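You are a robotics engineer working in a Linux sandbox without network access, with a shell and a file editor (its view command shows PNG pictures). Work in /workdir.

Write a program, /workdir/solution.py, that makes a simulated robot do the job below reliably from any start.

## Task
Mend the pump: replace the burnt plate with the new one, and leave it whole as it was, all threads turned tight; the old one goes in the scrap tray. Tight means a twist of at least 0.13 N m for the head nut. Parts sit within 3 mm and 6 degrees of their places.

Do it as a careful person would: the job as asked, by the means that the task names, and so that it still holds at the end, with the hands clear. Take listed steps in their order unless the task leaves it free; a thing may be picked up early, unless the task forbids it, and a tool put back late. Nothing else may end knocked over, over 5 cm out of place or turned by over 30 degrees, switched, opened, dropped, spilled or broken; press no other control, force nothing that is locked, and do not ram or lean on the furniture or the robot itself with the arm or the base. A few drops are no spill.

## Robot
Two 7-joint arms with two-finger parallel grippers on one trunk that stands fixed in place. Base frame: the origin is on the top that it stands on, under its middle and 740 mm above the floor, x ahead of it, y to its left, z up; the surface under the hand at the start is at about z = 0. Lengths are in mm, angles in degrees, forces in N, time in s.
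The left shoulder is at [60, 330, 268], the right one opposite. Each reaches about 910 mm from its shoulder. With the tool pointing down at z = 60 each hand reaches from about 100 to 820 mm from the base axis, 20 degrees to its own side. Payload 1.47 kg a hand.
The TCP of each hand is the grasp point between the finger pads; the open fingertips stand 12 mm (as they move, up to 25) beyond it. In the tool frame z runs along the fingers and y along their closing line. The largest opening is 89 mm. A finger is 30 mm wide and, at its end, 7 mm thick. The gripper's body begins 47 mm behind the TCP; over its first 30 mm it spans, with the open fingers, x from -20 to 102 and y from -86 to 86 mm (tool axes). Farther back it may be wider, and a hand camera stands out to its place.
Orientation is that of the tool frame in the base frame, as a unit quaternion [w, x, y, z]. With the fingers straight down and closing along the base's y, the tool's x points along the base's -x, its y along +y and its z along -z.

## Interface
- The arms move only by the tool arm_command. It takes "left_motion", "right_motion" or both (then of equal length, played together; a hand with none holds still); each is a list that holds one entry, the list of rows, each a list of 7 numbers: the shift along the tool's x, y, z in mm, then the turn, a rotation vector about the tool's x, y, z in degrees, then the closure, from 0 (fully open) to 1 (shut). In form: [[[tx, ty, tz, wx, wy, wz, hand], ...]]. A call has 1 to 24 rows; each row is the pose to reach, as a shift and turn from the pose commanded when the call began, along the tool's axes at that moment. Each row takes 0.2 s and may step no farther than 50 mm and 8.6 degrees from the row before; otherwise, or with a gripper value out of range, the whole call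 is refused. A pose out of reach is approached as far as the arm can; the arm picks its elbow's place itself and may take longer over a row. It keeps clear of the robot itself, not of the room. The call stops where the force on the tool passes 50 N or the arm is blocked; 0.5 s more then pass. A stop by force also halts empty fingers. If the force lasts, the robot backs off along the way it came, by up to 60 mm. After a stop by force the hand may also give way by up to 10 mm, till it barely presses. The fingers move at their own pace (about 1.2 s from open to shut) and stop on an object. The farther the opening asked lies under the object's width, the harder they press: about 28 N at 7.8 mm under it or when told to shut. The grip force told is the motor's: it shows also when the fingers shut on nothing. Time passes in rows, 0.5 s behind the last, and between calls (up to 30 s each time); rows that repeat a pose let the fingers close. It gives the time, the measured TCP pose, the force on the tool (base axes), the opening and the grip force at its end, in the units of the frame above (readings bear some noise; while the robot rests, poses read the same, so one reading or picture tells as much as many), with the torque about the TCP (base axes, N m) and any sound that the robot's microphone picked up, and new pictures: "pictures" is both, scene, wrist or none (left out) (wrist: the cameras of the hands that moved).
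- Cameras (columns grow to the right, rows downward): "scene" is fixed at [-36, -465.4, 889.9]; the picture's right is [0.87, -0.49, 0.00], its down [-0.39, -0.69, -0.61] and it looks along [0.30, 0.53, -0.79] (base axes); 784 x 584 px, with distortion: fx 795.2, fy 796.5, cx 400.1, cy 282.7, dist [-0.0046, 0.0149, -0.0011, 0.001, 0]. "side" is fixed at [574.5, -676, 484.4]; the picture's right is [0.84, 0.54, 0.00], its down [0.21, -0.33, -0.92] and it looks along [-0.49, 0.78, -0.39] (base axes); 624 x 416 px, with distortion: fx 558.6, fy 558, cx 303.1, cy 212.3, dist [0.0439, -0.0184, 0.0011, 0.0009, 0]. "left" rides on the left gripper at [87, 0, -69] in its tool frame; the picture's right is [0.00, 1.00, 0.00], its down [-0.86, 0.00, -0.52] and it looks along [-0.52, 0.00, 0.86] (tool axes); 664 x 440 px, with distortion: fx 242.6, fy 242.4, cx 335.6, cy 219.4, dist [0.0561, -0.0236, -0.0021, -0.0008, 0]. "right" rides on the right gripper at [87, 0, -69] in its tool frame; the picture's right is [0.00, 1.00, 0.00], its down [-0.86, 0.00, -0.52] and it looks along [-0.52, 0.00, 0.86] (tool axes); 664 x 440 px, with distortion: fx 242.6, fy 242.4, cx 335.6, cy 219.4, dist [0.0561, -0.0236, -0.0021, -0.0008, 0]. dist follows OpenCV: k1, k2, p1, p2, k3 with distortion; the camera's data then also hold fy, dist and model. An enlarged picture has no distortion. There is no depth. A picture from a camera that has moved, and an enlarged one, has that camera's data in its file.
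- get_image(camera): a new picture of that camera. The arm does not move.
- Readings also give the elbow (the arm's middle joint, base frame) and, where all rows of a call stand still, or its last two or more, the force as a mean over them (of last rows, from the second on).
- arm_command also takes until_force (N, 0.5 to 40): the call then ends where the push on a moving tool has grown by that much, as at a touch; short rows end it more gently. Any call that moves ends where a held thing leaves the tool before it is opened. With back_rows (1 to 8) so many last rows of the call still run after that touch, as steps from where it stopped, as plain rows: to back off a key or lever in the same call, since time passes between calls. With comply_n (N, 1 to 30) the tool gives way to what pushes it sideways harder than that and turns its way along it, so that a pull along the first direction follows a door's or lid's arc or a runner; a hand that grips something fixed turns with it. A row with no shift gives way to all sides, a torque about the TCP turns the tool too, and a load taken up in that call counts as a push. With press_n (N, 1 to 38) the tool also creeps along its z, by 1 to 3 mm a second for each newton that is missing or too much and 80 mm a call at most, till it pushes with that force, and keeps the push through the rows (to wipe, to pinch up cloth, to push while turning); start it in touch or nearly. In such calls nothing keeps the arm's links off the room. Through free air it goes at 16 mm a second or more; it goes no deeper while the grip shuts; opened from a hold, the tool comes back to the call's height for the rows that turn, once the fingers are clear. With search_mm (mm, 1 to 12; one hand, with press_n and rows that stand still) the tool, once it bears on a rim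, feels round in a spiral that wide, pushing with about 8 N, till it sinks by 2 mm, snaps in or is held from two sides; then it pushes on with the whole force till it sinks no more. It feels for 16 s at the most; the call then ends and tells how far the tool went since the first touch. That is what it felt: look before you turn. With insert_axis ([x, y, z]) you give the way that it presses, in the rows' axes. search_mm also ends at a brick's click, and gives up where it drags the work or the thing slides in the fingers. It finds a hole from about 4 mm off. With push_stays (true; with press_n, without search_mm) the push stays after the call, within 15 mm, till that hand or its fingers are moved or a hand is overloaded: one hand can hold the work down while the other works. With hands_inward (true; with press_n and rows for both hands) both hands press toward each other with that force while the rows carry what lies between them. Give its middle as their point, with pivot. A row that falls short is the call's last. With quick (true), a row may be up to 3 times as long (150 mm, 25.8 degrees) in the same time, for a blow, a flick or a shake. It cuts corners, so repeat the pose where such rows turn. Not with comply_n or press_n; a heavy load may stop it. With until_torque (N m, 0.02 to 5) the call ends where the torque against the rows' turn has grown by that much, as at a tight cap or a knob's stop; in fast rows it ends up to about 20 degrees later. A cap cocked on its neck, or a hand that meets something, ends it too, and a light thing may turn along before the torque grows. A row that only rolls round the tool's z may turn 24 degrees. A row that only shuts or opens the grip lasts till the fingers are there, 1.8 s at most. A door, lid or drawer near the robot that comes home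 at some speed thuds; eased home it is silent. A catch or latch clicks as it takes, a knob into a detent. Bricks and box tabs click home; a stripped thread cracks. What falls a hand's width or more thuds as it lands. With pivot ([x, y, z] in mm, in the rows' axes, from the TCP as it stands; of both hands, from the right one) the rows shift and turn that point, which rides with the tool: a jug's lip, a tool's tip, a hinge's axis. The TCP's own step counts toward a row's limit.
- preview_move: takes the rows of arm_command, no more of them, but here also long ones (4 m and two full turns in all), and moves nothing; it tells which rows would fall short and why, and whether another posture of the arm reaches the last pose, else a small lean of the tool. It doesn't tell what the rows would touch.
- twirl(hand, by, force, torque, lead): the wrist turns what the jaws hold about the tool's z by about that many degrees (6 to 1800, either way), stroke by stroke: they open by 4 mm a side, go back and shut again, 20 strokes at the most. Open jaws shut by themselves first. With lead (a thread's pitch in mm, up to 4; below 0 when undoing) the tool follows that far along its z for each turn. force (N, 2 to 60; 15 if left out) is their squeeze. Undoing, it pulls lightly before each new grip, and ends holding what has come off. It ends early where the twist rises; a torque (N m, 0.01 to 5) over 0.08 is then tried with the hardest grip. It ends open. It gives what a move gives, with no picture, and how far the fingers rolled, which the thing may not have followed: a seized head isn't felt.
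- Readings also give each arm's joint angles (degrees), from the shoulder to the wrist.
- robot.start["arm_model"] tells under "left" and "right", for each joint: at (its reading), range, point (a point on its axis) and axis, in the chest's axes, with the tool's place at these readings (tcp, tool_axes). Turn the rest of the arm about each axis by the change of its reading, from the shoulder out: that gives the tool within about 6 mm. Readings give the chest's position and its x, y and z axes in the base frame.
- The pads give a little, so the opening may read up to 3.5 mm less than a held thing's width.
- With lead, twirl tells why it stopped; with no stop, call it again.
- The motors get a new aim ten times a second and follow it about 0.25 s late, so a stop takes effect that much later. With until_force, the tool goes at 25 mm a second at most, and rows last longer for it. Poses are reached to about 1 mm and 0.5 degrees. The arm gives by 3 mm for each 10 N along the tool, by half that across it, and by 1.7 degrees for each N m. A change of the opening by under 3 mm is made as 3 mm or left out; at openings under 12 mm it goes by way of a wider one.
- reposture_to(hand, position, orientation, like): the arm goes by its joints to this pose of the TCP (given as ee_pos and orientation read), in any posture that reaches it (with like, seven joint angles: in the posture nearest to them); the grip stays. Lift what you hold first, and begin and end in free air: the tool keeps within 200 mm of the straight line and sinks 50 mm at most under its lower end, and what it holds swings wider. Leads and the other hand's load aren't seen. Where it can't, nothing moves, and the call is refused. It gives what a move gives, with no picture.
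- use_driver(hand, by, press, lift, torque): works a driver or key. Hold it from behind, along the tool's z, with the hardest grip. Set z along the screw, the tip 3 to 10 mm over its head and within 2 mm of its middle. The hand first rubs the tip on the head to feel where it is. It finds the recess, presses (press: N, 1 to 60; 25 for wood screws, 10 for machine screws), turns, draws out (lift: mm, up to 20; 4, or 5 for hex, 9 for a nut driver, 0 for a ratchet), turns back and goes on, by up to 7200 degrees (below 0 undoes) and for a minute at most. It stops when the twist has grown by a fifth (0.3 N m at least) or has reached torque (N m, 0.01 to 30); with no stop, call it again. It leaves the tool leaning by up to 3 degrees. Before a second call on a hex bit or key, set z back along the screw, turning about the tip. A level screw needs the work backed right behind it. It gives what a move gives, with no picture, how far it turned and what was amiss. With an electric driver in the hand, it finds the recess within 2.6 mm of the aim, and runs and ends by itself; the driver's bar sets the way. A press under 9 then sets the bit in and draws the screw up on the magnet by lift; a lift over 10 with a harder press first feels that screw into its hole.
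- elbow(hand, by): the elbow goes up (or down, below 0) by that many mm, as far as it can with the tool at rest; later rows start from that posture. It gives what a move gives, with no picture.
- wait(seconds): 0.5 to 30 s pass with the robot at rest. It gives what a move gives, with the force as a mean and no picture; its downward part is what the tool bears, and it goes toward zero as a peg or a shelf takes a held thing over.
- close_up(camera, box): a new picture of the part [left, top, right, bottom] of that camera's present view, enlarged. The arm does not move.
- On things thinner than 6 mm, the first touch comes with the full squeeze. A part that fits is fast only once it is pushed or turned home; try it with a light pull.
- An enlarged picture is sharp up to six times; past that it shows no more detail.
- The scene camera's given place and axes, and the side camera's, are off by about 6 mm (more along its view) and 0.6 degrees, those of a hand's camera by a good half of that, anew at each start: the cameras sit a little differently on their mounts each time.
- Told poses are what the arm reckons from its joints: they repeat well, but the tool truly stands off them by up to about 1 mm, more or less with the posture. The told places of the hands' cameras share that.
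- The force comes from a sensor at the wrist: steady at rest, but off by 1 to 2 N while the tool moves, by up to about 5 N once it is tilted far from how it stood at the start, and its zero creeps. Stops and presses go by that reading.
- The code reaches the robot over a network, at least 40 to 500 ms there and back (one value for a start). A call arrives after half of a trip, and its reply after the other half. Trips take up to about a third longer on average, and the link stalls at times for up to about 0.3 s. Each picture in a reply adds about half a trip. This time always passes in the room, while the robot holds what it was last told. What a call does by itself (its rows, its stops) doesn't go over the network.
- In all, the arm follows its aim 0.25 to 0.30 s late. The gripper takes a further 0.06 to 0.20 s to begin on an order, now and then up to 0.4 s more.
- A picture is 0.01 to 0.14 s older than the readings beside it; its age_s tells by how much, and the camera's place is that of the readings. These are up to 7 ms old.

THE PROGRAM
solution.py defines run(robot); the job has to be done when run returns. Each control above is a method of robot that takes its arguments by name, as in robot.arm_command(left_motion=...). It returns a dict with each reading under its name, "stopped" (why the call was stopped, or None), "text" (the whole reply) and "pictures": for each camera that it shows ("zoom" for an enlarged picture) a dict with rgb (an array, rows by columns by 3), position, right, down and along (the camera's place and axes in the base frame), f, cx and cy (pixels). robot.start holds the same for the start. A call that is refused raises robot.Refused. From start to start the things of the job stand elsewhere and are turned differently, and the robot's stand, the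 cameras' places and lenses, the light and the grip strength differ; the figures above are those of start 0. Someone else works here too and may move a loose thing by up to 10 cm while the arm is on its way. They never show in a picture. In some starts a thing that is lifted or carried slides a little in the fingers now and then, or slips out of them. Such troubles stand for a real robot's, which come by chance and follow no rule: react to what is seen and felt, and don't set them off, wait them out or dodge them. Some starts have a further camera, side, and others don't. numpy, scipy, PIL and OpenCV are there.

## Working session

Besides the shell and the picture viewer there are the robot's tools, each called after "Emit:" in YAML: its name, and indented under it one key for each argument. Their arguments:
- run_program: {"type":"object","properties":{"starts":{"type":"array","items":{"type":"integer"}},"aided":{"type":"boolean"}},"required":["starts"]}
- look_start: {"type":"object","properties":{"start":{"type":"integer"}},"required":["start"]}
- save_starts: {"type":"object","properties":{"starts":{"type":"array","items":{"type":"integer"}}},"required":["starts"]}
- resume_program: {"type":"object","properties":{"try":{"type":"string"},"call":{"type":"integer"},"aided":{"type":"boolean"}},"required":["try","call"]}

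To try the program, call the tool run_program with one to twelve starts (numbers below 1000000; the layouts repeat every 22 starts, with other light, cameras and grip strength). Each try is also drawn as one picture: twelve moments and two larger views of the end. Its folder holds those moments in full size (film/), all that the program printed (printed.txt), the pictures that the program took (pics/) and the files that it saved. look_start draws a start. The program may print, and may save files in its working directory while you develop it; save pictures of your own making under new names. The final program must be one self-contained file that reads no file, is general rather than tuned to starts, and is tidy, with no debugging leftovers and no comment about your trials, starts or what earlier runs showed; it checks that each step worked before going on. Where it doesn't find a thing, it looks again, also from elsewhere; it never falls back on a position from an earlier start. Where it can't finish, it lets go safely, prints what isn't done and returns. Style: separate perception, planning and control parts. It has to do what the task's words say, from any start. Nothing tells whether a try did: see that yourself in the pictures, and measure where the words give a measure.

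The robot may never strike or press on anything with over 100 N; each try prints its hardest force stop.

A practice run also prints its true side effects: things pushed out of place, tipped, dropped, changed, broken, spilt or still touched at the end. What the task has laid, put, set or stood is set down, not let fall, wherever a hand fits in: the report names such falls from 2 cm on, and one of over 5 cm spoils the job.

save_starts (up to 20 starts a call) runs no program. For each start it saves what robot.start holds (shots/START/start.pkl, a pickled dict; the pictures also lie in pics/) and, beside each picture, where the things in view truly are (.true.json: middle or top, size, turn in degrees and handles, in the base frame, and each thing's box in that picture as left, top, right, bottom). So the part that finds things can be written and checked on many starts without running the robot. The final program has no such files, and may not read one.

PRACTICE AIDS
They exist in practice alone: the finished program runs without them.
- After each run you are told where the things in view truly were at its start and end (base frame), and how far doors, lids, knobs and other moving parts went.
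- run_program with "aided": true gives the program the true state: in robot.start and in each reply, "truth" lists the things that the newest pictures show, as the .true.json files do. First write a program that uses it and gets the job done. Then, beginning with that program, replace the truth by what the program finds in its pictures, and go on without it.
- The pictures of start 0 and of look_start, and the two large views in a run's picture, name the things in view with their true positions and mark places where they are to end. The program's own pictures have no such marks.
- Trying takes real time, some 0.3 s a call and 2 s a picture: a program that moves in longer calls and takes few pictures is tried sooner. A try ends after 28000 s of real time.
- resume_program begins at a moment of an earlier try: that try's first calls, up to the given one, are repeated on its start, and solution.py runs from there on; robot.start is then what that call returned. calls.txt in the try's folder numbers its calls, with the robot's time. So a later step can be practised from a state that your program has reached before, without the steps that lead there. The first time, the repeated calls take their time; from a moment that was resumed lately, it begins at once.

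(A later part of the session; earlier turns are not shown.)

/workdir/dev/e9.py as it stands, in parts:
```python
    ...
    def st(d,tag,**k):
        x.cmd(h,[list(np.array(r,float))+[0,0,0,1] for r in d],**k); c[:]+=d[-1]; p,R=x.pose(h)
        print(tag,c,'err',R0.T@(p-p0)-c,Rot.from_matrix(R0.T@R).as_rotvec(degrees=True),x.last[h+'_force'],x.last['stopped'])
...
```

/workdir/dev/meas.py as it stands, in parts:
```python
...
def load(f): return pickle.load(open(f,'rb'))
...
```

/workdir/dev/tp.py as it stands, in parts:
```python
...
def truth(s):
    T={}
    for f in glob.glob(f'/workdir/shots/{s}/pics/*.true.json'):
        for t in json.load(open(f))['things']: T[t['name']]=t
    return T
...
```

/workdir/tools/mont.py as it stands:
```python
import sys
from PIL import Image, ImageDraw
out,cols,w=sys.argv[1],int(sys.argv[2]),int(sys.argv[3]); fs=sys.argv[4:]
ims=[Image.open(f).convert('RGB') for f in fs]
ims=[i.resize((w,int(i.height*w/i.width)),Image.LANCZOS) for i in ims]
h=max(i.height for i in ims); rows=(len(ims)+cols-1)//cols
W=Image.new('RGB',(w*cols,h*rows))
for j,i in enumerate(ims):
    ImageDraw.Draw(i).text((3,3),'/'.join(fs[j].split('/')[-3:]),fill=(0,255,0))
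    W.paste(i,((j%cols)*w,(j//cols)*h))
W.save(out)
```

```bash
cd /workdir && cat src/2_perception.py && cat dev/tp.py
```

```text
# ======================================================================================================
# Perception
# ======================================================================================================

AGREEMENT = 0.5       # the share of a thing's edges that must be seen where its pose puts them


def colour_mask(rgb, colour):
    hue, saturation, value = cv2.split(cv2.cvtColor(np.float32(rgb) / 255, cv2.COLOR_RGB2HSV))
    hue = wrap(hue)
    if colour == 'red':
        return (hue > -25) & (hue < 12) & (saturation > 0.35)
    if colour == 'orange':
        return (hue > 5) & (hue < 27) & (saturation > 0.5)
    if colour == 'bore':
        return ((hue > 0) & (hue < 60) & (saturation > 0.5)) | (value < 0.2)
    if colour == 'blue':
        return (hue > -165) & (hue < -110) & (saturation > 0.2)
    if colour == 'grey':
        return (saturation < 0.3) & (value > 0.3)
    return value < 0.42


class View:
    """A picture from a hand's camera, with the camera's pose and the state of that hand."""

    def __init__(self, picture, tool, opening, mounting):
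        self.rgb = np.float32(picture['rgb'])
        self.tool, self.opening = tool, opening
        self.mounting = mounting      # the camera's offset from its told pose; shared by all its views
        self.focal = np.array([picture['f'], picture.get('fy', picture['f'])])
        self.centre = np.array([picture['cx'], picture['cy']])
        self.size = np.array(self.rgb.shape[1::-1])
        self.distortion = np.array(picture.get('dist', np.zeros(5)))
        self.told = frame(picture['position'])
        axes = np.column_stack([picture['right'], picture['down'], picture['along']])
        self.told[:3, :3] = Rotation.from_matrix(axes).as_matrix()

    def camera(self, change=0.0):
        return self.told @ step_pose(self.mounting + change)

    def project(self, points, change=0.0):
        """The pixels of points; those outside the lens's field get pixels far outside the picture."""
        local = transform(np.linalg.inv(self.camera(change)), points)
        depth = np.maximum(local[..., 2], 1e-3)
        x, y = local[..., 0] / depth, local[..., 1] / depth
        field_limit = 1.15 * np.sum((np.maximum(self.centre, self.size - self.centre) / self.focal) ** 2)
        r2 = np.minimum(x * x + y * y, field_limit)
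        k1, k2, p1, p2, k3 = self.distortion
        gain = 1 + r2 * (k1 + r2 * (k2 + r2 * k3))
        bent = np.stack([x * gain + 2 * p1 * x * y + p2 * (r2 + 2 * x * x),
                         y * gain + p1 * (r2 + 2 * y * y) + 2 * p2 * x * y], -1)
        return np.clip(bent * self.focal + self.centre, -1e4, 1e4)

    def shows(self, points):
        """Which points lie inside the picture and are not hidden by a finger."""
        pixels = self.project(points)
        inside = np.all((pixels > 2) & (pixels < self.size - 3), -1)
        to_tool = np.linalg.inv(self.tool)
        eye = transform(to_tool, self.camera()[:3, 3])
        ray = transform(to_tool, points) - eye
        edge = FINGER_HALF_WIDTH + 2
        past_jaw = (self.opening / 2 - 0.5 - eye[1] * np.sign(ray[..., 1])) / (np.abs(ray[..., 1]) + 1e-6)
        share = np.maximum(past_jaw, (eye[0] - edge) / np.maximum(-ray[..., 0], 1e-6))
        entry = eye + share[..., None] * ray
        hidden = (share < 1) & (entry[..., 0] > -edge) & (entry[..., 2] < fingertip_reach(self.opening) + 2)
        return inside & ~hidden

    def pixel_size(self, point):
        """About how many mm a pixel spans at a point."""
        return max(transform(np.linalg.inv(self.camera()), point)[2], 50.0) / self.focal[0]

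    def sample(self, image, points):
        pixels = np.float32(self.project(points))
        return cv2.remap(image, pixels[..., 0], pixels[..., 1], cv2.INTER_LINEAR,
                         borderMode=cv2.BORDER_REPLICATE)

    def smoothed(self, point, blur):
        """The picture, blurred by so many mm at a point."""
        return cv2.GaussianBlur(self.rgb, (0, 0), max(0.5, blur / self.pixel_size(point)))


def contrast_scale(rgb):
    """Brightness on a scale where like steps mean like contrast, in dark parts as in light ones."""
    return np.log(rgb + 20.0)


def edge_directions(rgb):
    """Per pixel the direction of the edge there as a doubled angle; its length nears 1 at a clear edge."""
    gx, gy = (cv2.Sobel(contrast_scale(rgb), -1, *order, scale=1 / 8) for order in ((1, 0), (0, 1)))
    xx, yy, xy = (gx * gx).sum(2), (gy * gy).sum(2), (gx * gy).sum(2)
    return np.dstack([xx - yy, 2 * xy]) / (xx + yy + 0.07 ** 2)[..., None]


def search(views, shape, around, reach, yaws, cell, avoid=()):
    """Slides a shape's edges and colours over the views, in the plane of the pose `around`.

    It tries shifts up to reach (x, y) and the given turns, except near the poses in avoid, and returns
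    the best pose with its score from 0 to 1.
    """
    border = math.ceil((np.linalg.norm(shape.edges[:, :2], axis=1).max() + 2) / cell)
    steps = np.ceil(np.divide(reach, cell)).astype(int)
    xs, ys = (np.arange(-n - border, n + border + 1) * cell for n in steps)
    plane = np.dstack([*np.meshgrid(xs, ys), np.zeros((len(ys), len(xs)))])
    images = [view.smoothed(around[:3, 3], 0.4 * cell) for view in views]

    def top_view(z, feature):
        points = transform(around, plane + [0, 0, z])
        seen = [view.shows(points)[..., None] for view in views]
        maps = [feature(view.sample(image, points)) for view, image in zip(views, images)]
        return np.float32(sum(m * s for m, s in zip(maps, seen)) / np.maximum(sum(seen), 1))

    def correlate(image, points, weights):
        kernel = np.zeros((2 * border + 1, 2 * border + 1, weights.shape[1]), np.float32)
        column, row = (np.rint(points[:, :2] / cell).astype(int) + border).T
        np.add.at(kernel, (row, column), weights)
        return cv2.matchTemplate(image, kernel, cv2.TM_CCORR)

    edges = shape.edges[shape.edges[:, 5] != NEAR_SIDE]
    layers = {z: top_view(z, edge_directions) for z in np.unique(edges[:, 2])}
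    colours = {name: top_view(points[0, 2], lambda rgb, name=name: colour_mask(rgb, name)[..., None])
               for name, points in shape.patches.items()}
    shifts = plane[border:-border, border:-border]
    allowed = np.ones(shifts.shape[:2], bool)
    for pose in avoid:
        allowed &= np.linalg.norm(transform(around, shifts)[..., :2] - pose[:2, 3], axis=2) > shape.radius / 2

    best_pose, best_score = around, 0.0
    for yaw in yaws:
        turn = frame(yaw=yaw)
        score = np.zeros(allowed.shape, np.float32)
        for z, image in layers.items():
            rows = edges[edges[:, 2] == z]
            angle = 2 * (np.arctan2(rows[:, 4], rows[:, 3]) + math.radians(yaw))
            score += correlate(image, transform(turn, rows[:, :3]), np.c_[np.cos(angle), np.sin(angle)])
        score *= allowed / len(edges)
        for name, image in colours.items():
            points = shape.patches[name]
            share = correlate(image, transform(turn, points), np.ones((len(points), 1))) / len(points)
            score *= np.clip(share / 0.7, 0.02, 1.0)
        peak = np.unravel_index(score.argmax(), score.shape)
        if score[peak] > best_score:
            best_pose, best_score = around @ frame(shifts[peak], yaw), float(score[peak])
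    return best_pose, best_score


def measure_edges(view, shape, pose, window):
    """Looks for a shape's edges up to `window` mm to either side of where a pose puts them.

    Returns the edge points in view, the pixels found for them, the vectors that turn a pixel error into
    mm across the edge, and whether each edge is a clear one.
    """
    points = transform(pose, shape.edges[:, :3])
    normals = shape.edges[:, 3:5] @ pose[:3, :2].T
    sight = view.camera()[:3, 3] - points
    facing = np.sum(normals * sight, 1) / np.linalg.norm(sight, axis=1)
    side = shape.edges[:, 5]
    keep = view.shows(points) & ((side == ANY_SIDE) | (side * facing > np.where(side == FAR_SIDE, 0.0, 0.1)))
    if not keep.any():
        return np.zeros((0, 3)), np.zeros((0, 2)), np.zeros((0, 2)), np.zeros(0, bool)
    points, normals = points[keep], normals[keep]
    tangents = np.cross(pose[:3, 2], normals)
    offsets = np.linspace(-1.0, 1.0, 41) * window
    probes = points[:, None] + offsets[:, None] * normals[:, None]
    image = contrast_scale(view.smoothed(points.mean(0), 0.15))
    profiles = sum(view.sample(image, probes + along * tangents[:, None]) for along in (-0.4, 0.0, 0.4)) / 3
    slope = np.linalg.norm(np.gradient(profiles, offsets, axis=1), axis=2)
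    peak = (slope * np.exp(-0.7 * (offsets / window) ** 2)).argmax(1)
    rows = np.arange(len(points))
    blur = max(0.3, view.pixel_size(points.mean(0)))
    clear = (slope[rows, peak] * blur > 0.025) & (np.abs(offsets[peak]) < 0.9 * window)
    pixels = view.project(points)
    across = (view.project(points + 0.1 * tangents) - pixels)[:, ::-1] * [1, -1]
    across /= np.sum(across * (view.project(points + normals) - pixels), 1)[:, None]
    return shape.edges[keep, :3], view.project(probes[rows, peak]), across, clear


def refine(view, shape, start, slack, prior=None):
    """Fits a shape's pose to its edges in a view; returns the pose and the share of edges that agree.

    slack says how far each of the pose's six freedoms is expected to differ from prior.
    """
    prior = start if prior is None else prior
    state, stiffness = step_between(prior, start), np.array(slack, float) ** -2

    def errors(step):
        return np.sum((view.project(transform(prior @ step_pose(step), points)) - pixels) * across, 1)

    for window in (2.0, 1.5, 1.0, 0.7, 1.5):
        points, pixels, across, clear = measure_edges(view, shape, prior @ step_pose(state), window)
        if clear.sum() < 20:
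            return start, 0.0
        for _ in range(3):
            error = errors(state)
            jacobian = np.column_stack([(errors(state + 0.01 * unit) - error) / 0.01 for unit in np.eye(6)])
            weight = clear / (1 + (error / (0.15 * window)) ** 2) * 1500 / len(error)
            normal = jacobian.T @ (weight[:, None] * jacobian) + np.diag(stiffness)
            state -= np.linalg.solve(normal, jacobian.T @ (weight * error) + stiffness * state)
    return prior @ step_pose(state), float(np.mean(clear & (np.abs(errors(state)) < 0.4)))


def turns(shape, span, step):
    """The turns to try, within span to either side; a round top needs none."""
    return [0.0] if shape is NUT else np.arange(-span, span + 0.1, step)


def find_resting(view, shape, expected, depth_doubt):
    """Finds a thing that stands upright near the expected pose, in a close view.

    depth_doubt says how far the camera may be out along its view. Returns the pose, or None.
    """
    lifts = np.arange(-(depth_doubt // 3), depth_doubt // 3 + 1) * 3.0
    cell = 0.5 if shape is NUT else 1.0
    start, _ = max((search([view], shape, raised(expected, lift), (20, 20), turns(shape, 8, 2), cell)
                    for lift in lifts), key=lambda result: result[1])
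    pose, agreement = refine(view, shape, start, (5, 5, 1.5, 0.5, 0.5, 0.01 if shape is NUT else 3))
    return pose if agreement > AGREEMENT else None


def find_held(view, shape, expected):
    """Finds a part that sits between the jaws about at the expected pose. Returns the pose, or None."""
    grip = frame((0.0, 0.0, shape.tip_height + 4))
    cell = 0.5 if shape is NUT else 0.8
    guesses = [expected @ grip @ frame((0, 0, lift), pitch=pitch) @ np.linalg.inv(grip)
               for lift in (0, 2.5, -2.5, -5, -7.5) for pitch in ((0,) if shape is NUT else (0, -4, 4, -8, 8))]
    found = sorted((search([view], shape, guess, (14, 3), [0.0], cell) for guess in guesses),
                   key=lambda result: -result[1])
    slack = (8, 1, 4, 0.5, 3, 0.01) if shape is NUT else (8, 2, 4, 1, 5, 1)
    pose, agreement = max((refine(view, shape, start, slack, expected) for start, _ in found[:3]),
                          key=lambda result: result[1])
    return pose if agreement > AGREEMENT else None


def calibrate(views, sightings):
    """Corrects a camera's mounting so that its sightings of the pump, from several sides, agree.

    Returns the pump's pose.
    """
    corners = np.c_[STUDS, np.full(len(STUDS), NUT_SEAT + NUT.height)]
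    pixels = [view.project(transform(pose, corners)) for view, pose in zip(views, sightings)]
    sizes = [view.pixel_size(transform(pose, corners).mean(0)) for view, pose in zip(views, sightings)]

    def errors(state):
        points = transform(frame((*state[:2], 0.0), state[2]), corners)
        misfit = [(view.project(points, state[3:]) - seen).ravel() * size / 0.3
                  for view, seen, size in zip(views, pixels, sizes)]
        return np.concatenate(misfit + [state[3:6] / 5.0, state[6:] / 0.5])

    state = least_squares(errors, np.r_[sightings[0][:2, 3], yaw_of(sightings[0]), np.zeros(6)]).x
    views[0].mounting += state[3:]
    return frame((*state[:2], 0.0), state[2])
import sys,pickle,time,glob,json; sys.path.insert(0,'/workdir/dev')
from sol import *
np.set_printoptions(precision=2, suppress=True, linewidth=200)
MOUNT=np.eye(4); _a=math.atan2(.5165,.8563)
MOUNT[:3,:3]=np.array([[0,1,0],[-math.cos(_a),0,-math.sin(_a)],[-math.sin(_a),0,math.cos(_a)]]).T; MOUNT[:3,3]=[87,0,-69]
def lv(f,m,opening=89):
    P,T=pickle.load(open(f,'rb')); v=View(P,np.eye(4),opening,m); v.tool=v.told@np.linalg.inv(MOUNT); v.truth=T; return v
def truth(s):
    T={}
    for f in glob.glob(f'/workdir/shots/{s}/pics/*.true.json'):
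        for t in json.load(open(f))['things']: T[t['name']]=t
    return T
def pz(p): return np.r_[p[:3,3],yaw_of(p),tilt_of(p)]
def draw(v,shape,pose,name=None):
    im=v.rgb.astype(np.uint8).copy(); pts,px,ac,cl=measure_edges(v,shape,pose,1.5); u=v.project(transform(pose,pts)); e=((u-px)*ac).sum(1)
    for a,ok in zip(u,cl&(abs(e)<.4)): cv2.circle(im,tuple(np.rint(a).astype(int)),1,(0,255,0) if ok else (255,0,255),-1)
    if name: cv2.imwrite(name,im[...,::-1])
    return im
import sol
_r=sol.refine; Q=[]
def _refine(*a,**k): r=_r(*a,**k); Q.append(round(r[1],2)); return r
sol.refine=_refine
def cal(s):
    D=f'/workdir/runs/007_start{s}/'; m=np.zeros(6); c=truth(s)['red air shroud']['centre']; pump=frame((c[0],c[1],0),90)
    cz=[lv(D+f'calz{i}.pkl',m) for i in range(3)]
    return m,calibrate(cz,[find_resting(v,PUMP,pump,15) for v in cz])
```

```bash
cd /workdir && cat dev/xlib.py dev/ylib.py dev/e9.py dev/e6.py dev/kin0.py dev/kin1.py dev/t7.py tools/summ.py; ls runs/007_start0 runs/008_start18
```

```text
import math, pickle, json, time
import numpy as np, cv2
from scipy.spatial.transform import Rotation as Rot
np.set_printoptions(precision=2, suppress=True, linewidth=200)
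def quat_R(q): return Rot.from_quat([q[1],q[2],q[3],q[0]]).as_matrix()
def R_quat(R):
    x,y,z,w=Rot.from_matrix(R).as_quat(); return [float(w),float(x),float(y),float(z)]
DOWN=np.diag([-1.,1,-1])
def down(yaw,pitch=0):
    return Rot.from_euler('z',yaw,degrees=True).as_matrix()@DOWN@Rot.from_euler('y',pitch,degrees=True).as_matrix()
class X:
    def __init__(s,robot):
        s.r=robot; s.last=robot.start; s.cl={'left':0.,'right':0.}; s.n=0
    def pose(s,h): return np.array(s.last[h+'_ee_pos']),quat_R(s.last[h+'_orientation'])
    def show(s,h,tag=''):
        r=s.last; p,R=s.pose(h)
        print(tag,'t',r['t'],'p',p,'yaw %.1f'%math.degrees(math.atan2(-R[1,0],-R[0,0])),'F',r[h+'_force'],'T',r[h+'_torque'],'w',r[h+'_width'],'gf',r[h+'_gripper_force'],'J',r[h+'_joint angles'],'stop',r['stopped'])
        extra=[l for l in r['text'].split('\n') if not l.startswith(('t:','left_','right_','chest'))]
        if extra: print('    ',extra)
    def cmd(s,h,rows,**k):
        s.last=s.r.arm_command(**{h+'_motion':[[[float(v) for v in r] for r in rows]]},**k); s.cl[h]=rows[-1][6]; return s.last
    def move(s,h,p=None,R=None,cl=None,step=40,astep=8,**k):
        for it in range(8):
            p0,R0=s.pose(h)
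            p1=p0 if p is None else np.array(p,float); R1=R0 if R is None else R
            p=p1;R=R1
            d=R0.T@(p1-p0); w=Rot.from_matrix(R0.T@R1).as_rotvec(degrees=True)
            n=max(1,math.ceil(np.linalg.norm(d)/step),math.ceil(np.linalg.norm(w)/astep))
            c=s.cl[h] if cl is None else cl
            rows=[list(d*i/n)+list(w*i/n)+[c] for i in range(1,min(n,24)+1)]
            s.cmd(h,rows,**k)
            if n<=24 or s.last['stopped']: break
        s.show(h,'move'); return s.last
    def grip(s,h,w):
        s.cmd(h,[[0]*6+[min(1,max(0,1-w/89.))]]); s.show(h,'grip')
    def pic(s,cam,name,box=None):
        r=s.r.get_image(camera=cam) if box is None else s.r.close_up(camera=cam,box=[int(b) for b in box])
        P=r['pictures'][cam if box is None else 'zoom']
        cv2.imwrite(name+'.png',P['rgb'][...,::-1]); pickle.dump((P,r.get('truth')),open(name+'.pkl','wb'))
        print(name,P['rgb'].shape,P['f'],P['cx'],P['cy'],P['position'])
        return P
def proj(P,X):
    d=np.atleast_2d(X)-P['position']; z=d@P['along']; x=d@P['right']/z; y=d@P['down']/z
    k=P.get('dist',[0]*5); r2=x*x+y*y; g=1+k[0]*r2+k[1]*r2*r2
    xd=x*g+2*k[2]*x*y+k[3]*(r2+2*x*x); yd=y*g+k[2]*(r2+2*y*y)+2*k[3]*x*y
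    return np.c_[xd*P['f']+P['cx'],yd*P.get('fy',P['f'])+P['cy']]
def boxof(P,c,half):
    c=np.array(c,float); pts=[c+np.array([a,b,d])*half for a in(-1,1) for b in(-1,1) for d in(-1,1)]
    u=proj(P,pts); H,W=P['rgb'].shape[:2]
    return [max(0,u[:,0].min()),max(0,u[:,1].min()),min(W,u[:,0].max()),min(H,u[:,1].max())]
def wrap(a): return (a+180)%360-180
def frame(hd): return Rot.from_euler('z',hd,degrees=True).as_matrix()@np.diag([1.,-1,-1])
class Y(X):
    def __init__(s,robot):
        super().__init__(robot)
        s.base={'left':np.array([60,330.]),'right':np.array([60,-330.])}; s.sg={'left':1,'right':-1}
        for h in s.cl: s.cl[h]=1-s.last[h+'_width']/89 if s.last[h+'_gripper_force']<5 else 1
    def show(s,h,tag=''):
        r=s.last; p,R=s.pose(h)
        extra=[l for l in r['text'].split('\n') if not l.startswith(('t:','left_','right_','chest')) and 'joints allow' not in l]
        print(tag,'t',r['t'],'p',p,'hd %.1f psi %.0f'%(s.hd(h),s.psi(h)),'F',r[h+'_force'],'T',r[h+'_torque'],'w',r[h+'_width'],'gf',r[h+'_gripper_force'],'J',np.round(r[h+'_joint angles']).astype(int),'el',np.round(r[h+'_elbow']).astype(int),[e[:150] for e in extra] or '')
    def hd(s,h): R=s.pose(h)[1]; return math.degrees(math.atan2(R[1,0],R[0,0]))
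    def az(s,h,p): d=np.array(p[:2])-s.base[h]; return math.degrees(math.atan2(d[1],d[0]))
    def psi(s,h):
        j=s.sg[h]*s.last[h+'_joint angles'][6]; return j+wrap(s.hd(h)-s.az(h,s.pose(h)[0])-j)
    def path(s,h,pts,start=None):
        p=s.pose(h)[0]; hd=s.az(h,p)+s.psi(h); out=[]
        for q,psi in pts:
            q=np.array(q,float); h1=s.az(h,q)+psi
            n=max(1,math.ceil(np.linalg.norm(q-p)/42),math.ceil(abs(h1-hd)/7.8))
            out+=[(p+(q-p)*i/n,hd+(h1-hd)*i/n) for i in range(1,n+1)]
            p,hd=q,h1
        return out
    def rows(s,h,poses,c):
        p0,R0=s.pose(h); 
        return [list(R0.T@(p-p0))+list(Rot.from_matrix(R0.T@frame(a)).as_rotvec(degrees=True))+[c] for p,a in poses]
    def go(s,h,q,psi=None,hd=None,cl=None,fine=0,**k):
        if psi is None: psi=s.psi(h) if hd is None else wrap(hd-s.az(h,q))
        P=s.path(h,[(q,psi)]); c=s.cl[h] if cl is None else cl
        for i in range(0,len(P),20):
            s.cmd(h,s.rows(h,P[i:i+20],c),**k)
            if s.last['stopped']: break
        s.show(h,'go')
        for i in range(fine):
            s.cmd(h,s.rows(h,P[-1:],c)); s.show(h,'  fine')
    def preview(s,h,rows):
        return s.r.preview_move(**{h+'_motion':[[[float(v) for v in r] for r in rows]]})['text']
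    def truth(s,name):
        return [t for t in s.r.start['truth'] if t['name']==name]
def run(robot):
    sys.stdout=open('log.txt','w',buffering=1)
    x=Y(robot); h='right'; sh=x.show; x.show=lambda *a:None
    px,py=x.truth('red air shroud')[0]['centre'][:2]
    x.go('left',[330,130,400],0); x.go('left',[60,700,420],0)
    p=x.pose(h)[0]; x.go(h,[p[0],p[1],390],0); x.go(h,[px+100,py+200,250],0); x.go(h,[px,py,200],hd=90,cl=1); sh(h,'arrive')
    x.last=robot.elbow(hand=h,by=300); sh(h,'elbow'); print(x.last['text'][-300:])
    p0,R0=x.pose(h); c=np.zeros(3)
    def st(d,tag,**k):
        x.cmd(h,[list(np.array(r,float))+[0,0,0,1] for r in d],**k); c[:]+=d[-1]; p,R=x.pose(h)
        print(tag,c,'err',R0.T@(p-p0)-c,Rot.from_matrix(R0.T@R).as_rotvec(degrees=True),x.last[h+'_force'],x.last['stopped'])
    for i in range(4): st([[0,0,0]],'null')
    for i in range(4): st([[0,0,5]],'down'); st([[0,0,-5]],'up')
    for i in range(6): st([[.3,0,0]],'x.3')
    for i in range(6): st([[0,-.3,0]],'y.3')
    for i in range(3): st([[20,0,0]],'x20'); st([[-20,0,0]],'x-20')
    for i in range(3): st([[0,0,1.5*j] for j in range(1,5)],'slow',until_force=5)
    st([[0,0,1.5*j] for j in range(1,15)],'touch',until_force=4); print(x.last['text'][-400:])
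    st([[0,0,0]],'null'); st([[0,0,-3]],'up');st([[0,0,-3]],'up')
    x.cmd(h,[[0,0,-40,0,0,0,1]])
    try: x.cmd(h,[[0.3,0.2,0,0,0,wrap(24*i),1] for i in range(1,10)]); sh(h,'wraproll')
    except robot.Refused as e: print(e)
    try: x.cmd(h,[[0,0,0]+list((Rot.from_rotvec([.4,.3,0],degrees=True)*Rot.from_rotvec([0,0,-23*i],degrees=True)).as_rotvec(degrees=True))+[1] for i in range(0,10)]); sh(h,'tiltroll')
    except robot.Refused as e: print(e)
    try: x.cmd(h,[[0,0,.1*i,0,0,23*i,1] for i in range(1,5)]); sh(h,'leadroll')
    except robot.Refused as e: print(e)
import sys
def cw(w): return 1-w/89.
def tr(x,name,cam='scene'):
    return [(t['centre'],t['yaw'],t['tilt']) for t in x.r.get_image(camera=cam)['truth'] if t['name']==name]
def look(x,h,name,c,half):
    P=x.pic(h,name); x.pic(h,name+'z',boxof(P,c,np.array(half))); pickle.dump(x.pose(h),open(name+'.pose','wb'))
def undo(x,h,n,span):
    x.go(h,[n[0],n[1],200],-span/2,cl=cw(30)); x.go(h,[n[0],n[1],154.5],until_force=6,) 
    z=154.5
    for k in range(20):
        F0=np.array(x.last[h+'_force'])
        m=math.ceil(span/24)
        lead=1.5*span/360
        rows=[[0,0,0,0,0,0,cw(8)],[0,0,-lead,0,0,0,cw(8)]]+[[0,0,-lead,0,0,-span*i/m,cw(8)] for i in range(1,m+1)]+[[0,0,-lead-1.5,0,0,-span,cw(8)]]*3
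        x.cmd(h,rows); x.show(h,'undo%d'%k); z+=lead
        if x.last[h+'_force'][2]-F0[2]>-1.5:
            x.cmd(h,[[0,0,-i,0,0,0,cw(8)] for i in (1,2,3,4)],until_force=4); x.show(h,'  pull')
            if not x.last['stopped']: break
        p,R=x.pose(h); d=R.T@(np.array([n[0],n[1],z])-p); d[2]=1.5
        rows=[[0,0,1.5,0,0,0,cw(8)],[0,0,1.5,0,0,0,cw(27)]]+[[0,0,1.5,0,0,span*i/m,cw(27)] for i in range(1,m+1)]
        x.cmd(h,rows); x.show(h,'  back')
        p,R=x.pose(h)
        if np.abs(p-[n[0],n[1],z]).max()>0.8: x.go(h,[n[0],n[1],z])
    p,R=x.pose(h); x.go(h,p+[0,0,12],until_force=6)
def run(robot):
    sys.stdout=open('log.txt','w',buffering=1)
    x=Y(robot); h='right'
    pump=np.array(x.truth('red air shroud')[0]['centre']); px,py=pump[:2]
    x.go('left',[330,130,400],0); x.go('left',[300,480,400],0)
    p=x.pose(h)[0]; x.go(h,[p[0],p[1],390],0); x.go(h,[px+30,py,250],0)
    nuts=[np.array([px+a,py+b]) for a in(33,-33) for b in(-47,47)]
    for i,n in enumerate(nuts):
        undo(x,h,n,240 if np.linalg.norm(n-x.base[h])>135 else 120)
        p,R=x.pose(h); look(x,h,'held%d'%i,p-[0,0,25],[20,20,22])
        x.go(h,[n[0],n[1],200],0)
        s=np.array([px+115,py-60+42*i]); x.go(h,[s[0],s[1],200],hd=0); x.go(h,[s[0],s[1],36]); x.go(h,[s[0],s[1],20],until_force=3)
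        x.grip(h,30); x.go(h,[s[0],s[1],80]); look(x,h,'nut%d'%i,[s[0],s[1],8],[30,30,8]); print(tr(x,'head nut',h)); x.go(h,[s[0],s[1],200])
    hd=90 if x.az(h,pump)>0 else -90
    u=np.array([0,np.sign(hd),0])
    tray=x.truth('scrap')[0]
    for name,zt,zp,w,s in (('red air shroud',153,122,55,[px+110,py-165]),('finned cylinder head',119,90,76,[px+115,py+165]),('burnt plate',103.5,80,76,None)):
        k=name[:3]
        x.go(h,np.array([px,py,235])-15*u,hd=hd,cl=0); look(x,h,k+'_on',[px,py,zp+10],[50,62,15])
        x.go(h,[px,py,200],hd=hd,cl=cw(w)); x.go(h,[px,py,zt+25]); x.go(h,[px,py,zt],until_force=6); x.grip(h,0)
        look(x,h,k+'_grip',[px,py+20*u[1],zp+10],[50,45,15])
        x.go(h,[px,py,zt+20],until_force=15)
        x.go(h,[px,py,zt+150-zp],until_force=15); x.last=robot.wait(seconds=0.5); x.show(h,'weigh')
        look(x,h,k+'_held',[px,py+10*u[1],150],[50,55,20]); print(tr(x,name,h))
        x.go(h,[px,py,220])
        if s is None: break
        x.go(h,[s[0],s[1],220],hd=hd); x.go(h,[s[0],s[1],zt-zp+8]); x.go(h,[s[0],s[1],zt-zp-5],until_force=4); x.grip(h,w)
        x.go(h,np.array([s[0],s[1],130])-15*u,cl=0); look(x,h,k+'_table',[s[0],s[1],15],[50,65,15]); print(tr(x,name,h))
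        x.go(h,[s[0],s[1],235])
    s=tray['top']; x.go(h,[max(s[0],170),(s[1]+py)/2,240]); x.go(h,[s[0],s[1],240],hd=tray['yaw']+180)
    look(x,h,'tray_held',[s[0],s[1],10],[90,90,10])
    x.go(h,[s[0],s[1],36]); x.go(h,[s[0],s[1],15],until_force=4); x.grip(h,70); x.go(h,[s[0],s[1],200]); look(x,h,'tray_done',[s[0],s[1],10],[90,90,10])
    x.go(h,[max(s[0],170),(s[1]+py)/2,240],0)
    x.go(h,np.array([px,py,235])-15*u,hd=hd,cl=0); look(x,h,'bare',[px,py,110],[50,62,30])
    x.go(h,[330,py,380],hd=0); x.pic(h,'ov')
import pickle,numpy as np,math
from scipy.spatial.transform import Rotation as Rot
np.set_printoptions(precision=1, suppress=True, linewidth=200)
def rod(a,t):
    K=np.array([[0,-a[2],a[1]],[a[2],0,-a[0]],[-a[1],a[0],0]]); return np.eye(3)+math.sin(t)*K+(1-math.cos(t))*K@K
class Kin:
    def __init__(s,st,h):
        m=st['arm_model'][h]; s.m=m
        s.C=np.array(st['chest axes']).T; s.c=np.array(st['chest position'])
        s.at=np.array(m['at']); s.rng=np.array(m['range'])
        s.pt=np.array(m['point'])@s.C.T+s.c; s.ax=np.array(m['axis'])@s.C.T
        s.ax/=np.linalg.norm(s.ax,axis=1)[:,None]
        s.tcp=s.C@np.array(m['tcp'])+s.c; s.R=s.C@np.array(m['tool_axes']).T
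    def fk(s,q):
        R=np.eye(3);t=np.zeros(3);P=[];A=[];T=[]
        for i in range(7):
            P.append(R@s.pt[i]+t);A.append(R@s.ax[i])
            r=rod(s.ax[i],math.radians(q[i]-s.at[i])); t=t+R@(s.pt[i]-r@s.pt[i]); R=R@r; T.append((R,t))
        return R@s.tcp+t,R@s.R,np.array(P),np.array(A),T
import sys; sys.path.insert(0,'/workdir/dev')
from kin0 import *
def frame(hd): return Rot.from_euler('z',hd,degrees=True).as_matrix()@np.diag([1.,-1,-1])
def ik(k,p,R,q0,w=None,fix=None,it=200):
    q=np.array(q0,float)
    for i in range(it):
        pp,RR,P,A,T=k.fk(q)
        e=np.r_[p-pp,200*Rot.from_matrix(R@RR.T).as_rotvec()]
        if np.linalg.norm(e)<0.02: return q
        J=np.vstack([np.cross(A,pp-P).T,200*A.T])
        if fix is not None: J[:,fix]=0
        dq=np.degrees(J.T@np.linalg.solve(J@J.T+25*np.eye(6),e)); m=np.abs(dq).max()
        q+=dq*min(1,10/m)
    return None
def manifold(k,p,R,q0,n=400,step=2.0):
    out=[]; q=ik(k,p,R,q0); prev=None
    if q is None: return out
    for i in range(n):
        pp,RR,P,A,T=k.fk(q); J=np.vstack([np.cross(A,pp-P).T,200*A.T]); v=np.linalg.svd(J)[2][-1]
        if prev is not None and v@prev<0: v=-v
        prev=v; out.append(q.copy()); q=ik(k,p,R,q+v*step)
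        if q is None: break
    return out
from tp import *
for s in (0,1,2,6,14):
    Q.clear(); m,p=cal(s); print(s,m,pz(p),Q)
ims=[]
for s in (0,1,3,6,7,10,14,21):
    D=f'/workdir/runs/007_start{s}/'; v=lv(D+'ov_r1.pkl',np.zeros(6))
    rgb=cv2.GaussianBlur(v.rgb,(0,0),1.0); L=np.log(rgb+5); ch=np.dstack([L[...,0]-L[...,1],L[...,1]-L[...,2]])
    pts=lattice((120,400),(-450,150),(0,0),15)[None]; ok=v.shows(pts)[0]; S=v.sample(ch,pts)[0][ok]; med=np.median(S,0); Lm=np.median(v.sample(L[...,1].copy(),pts)[0][ok])
    d=ch-med; print(s,med,np.percentile(S-med,[15,85],axis=0).T.ravel(),Lm)
    mask=(abs(d[...,0]-.3*d[...,1])<.09)&(d[...,1]>-.22)&(d[...,1]<.3)&(abs(L[...,1]-Lm+.2)<.7)
    im=v.rgb.astype(np.uint8).copy(); im[mask]=im[mask]*[.3,1,.3]; ims.append(cv2.resize(im,(498,330)))
cv2.imwrite('/workdir/view/a.png',np.vstack([np.hstack(ims[:4]),np.hstack(ims[4:])])[...,::-1])
import json,pickle,glob,numpy as np
from PIL import Image
for i in range(40):
    s=pickle.load(open(f'shots/{i}/start.pkl','rb'))
    T={}
    for f in glob.glob(f'shots/{i}/pics/*.true.json'):
        for t in json.load(open(f))['things']:
            T[(t['name'],tuple(t.get('centre',t.get('top'))))]=t
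    print('==',i,s['left_ee_pos'],s['right_ee_pos'],s['left_orientation'],s['right_orientation'],'cam',s['pictures']['scene']['position'],list(s['pictures']))
    if i<24:
      for k,t in sorted(T.items()):
        if 'nut' in k[0] and i>3: continue
        print('   ',k[0],k[1],t['size'],t['yaw'],t.get('tilt'))
runs/007_start0:
cal0.pkl
cal0.png
cal1.pkl
cal1.png
cal2.pkl
cal2.png
calls.txt
calz0.pkl
calz0.png
calz1.pkl
calz1.png
calz2.pkl
calz2.png
film
film.png
ov_d.pkl
ov_d.png
ov_l0.pkl
ov_l0.png
ov_r0.pkl
ov_r0.png
ov_r1.pkl
ov_r1.png
ov_r2.pkl
ov_r2.png
ov_s.pkl
ov_s.png
pics
printed.txt
solution.py

runs/008_start18:
bare.pkl
bare.png
bare.pose
barez.pkl
barez.png
bur_grip.pkl
bur_grip.png
bur_grip.pose
bur_gripz.pkl
bur_gripz.png
bur_held.pkl
bur_held.png
bur_held.pose
bur_heldz.pkl
bur_heldz.png
bur_on.pkl
bur_on.png
bur_on.pose
bur_onz.pkl
bur_onz.png
calls.txt
film
film.png
fin_grip.pkl
fin_grip.png
fin_grip.pose
fin_gripz.pkl
fin_gripz.png
fin_held.pkl
fin_held.png
fin_held.pose
fin_heldz.pkl
fin_heldz.png
fin_on.pkl
fin_on.png
fin_on.pose
fin_onz.pkl
fin_onz.png
fin_table.pkl
fin_table.png
fin_table.pose
fin_tablez.pkl
fin_tablez.png
held0.pkl
held0.png
held0.pose
held0z.pkl
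held0z.png
held1.pkl
held1.png
held1.pose
held1z.pkl
held1z.png
held2.pkl
held2.png
held2.pose
held2z.pkl
held2z.png
held3.pkl
held3.png
held3.pose
held3z.pkl
held3z.png
log.txt
nut0.pkl
nut0.png
nut0.pose
nut0z.pkl
nut0z.png
nut1.pkl
nut1.png
nut1.pose
nut1z.pkl
nut1z.png
nut2.pkl
nut2.png
nut2.pose
nut2z.pkl
nut2z.png
nut3.pkl
nut3.png
nut3.pose
nut3z.pkl
nut3z.png
ov.pkl
ov.png
pics
printed.txt
red_grip.pkl
red_grip.png
red_grip.pose
red_gripz.pkl
red_gripz.png
red_held.pkl
red_held.png
red_held.pose
red_heldz.pkl
red_heldz.png
red_on.pkl
red_on.png
red_on.pose
red_onz.pkl
red_onz.png
red_table.pkl
red_table.png
red_table.pose
red_tablez.pkl
red_tablez.png
solution.py
tray_done.pkl
tray_done.png
tray_done.pose
tray_donez.pkl
tray_donez.png
tray_held.pkl
tray_held.png
tray_held.pose
tray_heldz.pkl
tray_heldz.png
```

View /workdir/start0/pics/000_scene.png

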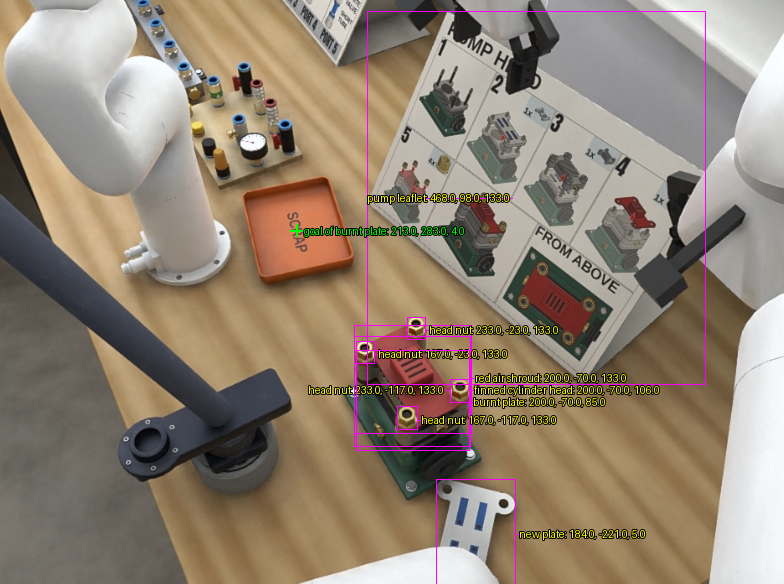

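```bash
cd /workdir && cat > dev/lay.py <<'E'
from tp import *
for s in range(22):
    T=truth(s); st=pickle.load(open(f'/workdir/shots/{s}/start.pkl','rb'))
    def f(n):
        t=T.get(n)
        if not t: return None
        c=t.get('centre',t.get('top')); return (int(c[0]),int(c[1]),int(t['yaw']))
    print(s,'pump',f('red air shroud'),'new',f('new plate'),'tray',f('scrap'),'leaf',f('pump leaflet'),'L',np.array(st['left_ee_pos']).round(),'R',np.array(st['right_ee_pos']).round(), [k for k in T if k not in('red air shroud','new plate','scrap','pump leaflet','head nut','burnt plate','finned cylinder head')])
E
cd dev && python3 lay.py; cd ..; python3 tools/mont.py view/a.png 4 498 runs/007_start{0,7,10,21}/ov_{l0,r0,r1,r2}.png
```

```text
0 pump (200, -70, -90) new (184, -221, -135) tray (213, 283, -104) leaf (468, 98, -78) L [383.  84. 382.] R [ 389. -250.  351.] []
1 pump (200, -470, -90) new (104, -653, -36) tray (170, -162, -80) leaf None L [316. -54. 389.] R [  68. -731.  369.] ['red-handled valve', 'push-in gauge', 'push-in coupler', 'white flow valve', 'bronze silencer', 'black end cap']
2 pump (250, -420, -90) new (138, -533, -85) tray (191, -170, -57) leaf (508, -235, -93) L [318. -38. 406.] R [  68. -730.  325.] ['red-handled valve', 'push-in gauge', 'bronze silencer', 'push-in coupler', 'white flow valve', 'black end cap']
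3 pump (250, -220, -90) new (264, -390, -151) tray (138, 45, -85) leaf (525, -23, -71) L [319. -35. 394.] R [ 394. -442.  416.] ['scrap tray']
4 pump (200, -470, -90) new (173, -682, -101) tray (169, -179, -93) leaf None L [463.  -9. 338.] R [  69. -731.  380.] ['red-handled valve', 'push-in coupler', 'push-in gauge', 'white flow valve', 'bronze silencer']
5 pump (250, -220, -90) new (218, -72, -103) tray (157, 134, -66) leaf (586, -259, -77) L [315. -60. 393.] R [ 389. -429.  383.] []
6 pump (200, -70, -90) new (101, -196, 127) tray (83, 155, -101) leaf (573, -24, -91) L [385.  68. 347.] R [ 276. -277.  422.] []
7 pump (200, -470, -90) new (321, -645, 104) tray (182, -203, -89) leaf (521, -257, -106) L [316. -51. 370.] R [  68. -730.  324.] ['red-handled valve', 'push-in gauge', 'push-in coupler', 'white flow valve', 'bronze silencer']
8 pump (200, -170, -90) new (344, -382, -114) tray (150, 159, -106) leaf (553, -190, -90) L [319. -31. 389.] R [ 434. -451.  382.] []
9 pump (250, -220, -90) new (342, -138, -53) tray (165, 139, -119) leaf (572, -57, -79) L [385. -70. 363.] R [ 430. -446.  406.] []
10 pump (250, -220, -90) new (197, -367, 64) tray (228, 115, -113) leaf (546, -66, -103) L [462. -30. 351.] R [ 330. -370.  376.] ['scrap tray']
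11 pump (250, -270, -90) new (258, -471, 38) tray (207, 92, -125) leaf (507, -66, -107) L [388. -56. 332.] R [ 395. -449.  322.] ['scrap tray', 'red-handled valve', 'push-in gauge']
12 pump (200, -120, -90) new (318, -212, 82) tray (171, 144, -92) leaf (538, -69, -97) L [392. -15. 382.] R [ 337. -317.  345.] []
13 pump (250, -220, -90) new (368, -191, -58) tray (167, 55, -106) leaf (573, -77, -88) L [316. -56. 409.] R [ 372. -522.  360.] ['scrap tray']
14 pump (200, -170, -90) new (269, -348, 173) tray (201, 109, -92) leaf (491, -39, -91) L [391. -29. 322.] R [ 378. -446.  351.] ['scrap tray']
15 pump (200, -70, -90) new (338, -218, -2) tray (217, 152, -92) leaf (559, 41, -94) L [462.  23. 380.] R [ 331. -210.  364.] []
16 pump (250, -220, -90) new (372, -429, 137) tray (129, 142, -97) leaf (590, -156, -87) L [391. -19. 423.] R [ 345. -365.  372.] []
17 pump (200, -70, -90) new (270, -287, -31) tray (230, 232, -71) leaf (504, -22, -94) L [387.  61. 339.] R [ 354. -297.  330.] ['scrap tray']
18 pump (200, -70, -90) new (113, -213, -176) tray (258, 245, -116) leaf (571, -38, -89) L [384.  79. 398.] R [ 395. -241.  334.] ['scrap tray']
19 pump (250, -220, -90) new (272, -396, 25) tray (173, 144, -127) leaf (524, -110, -90) L [391. -12. 417.] R [ 412. -486.  332.] []
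20 pump (250, -220, -90) new (270, -376, 50) tray (299, 127, -89) leaf (545, -81, -105) L [318. -30. 389.] R [ 399. -498.  327.] ['scrap tray']
21 pump (200, -220, -90) new (79, -189, 48) tray (251, 125, -70) leaf (528, -222, -81) L [315. -61. 418.] R [ 378. -464.  423.] []
```

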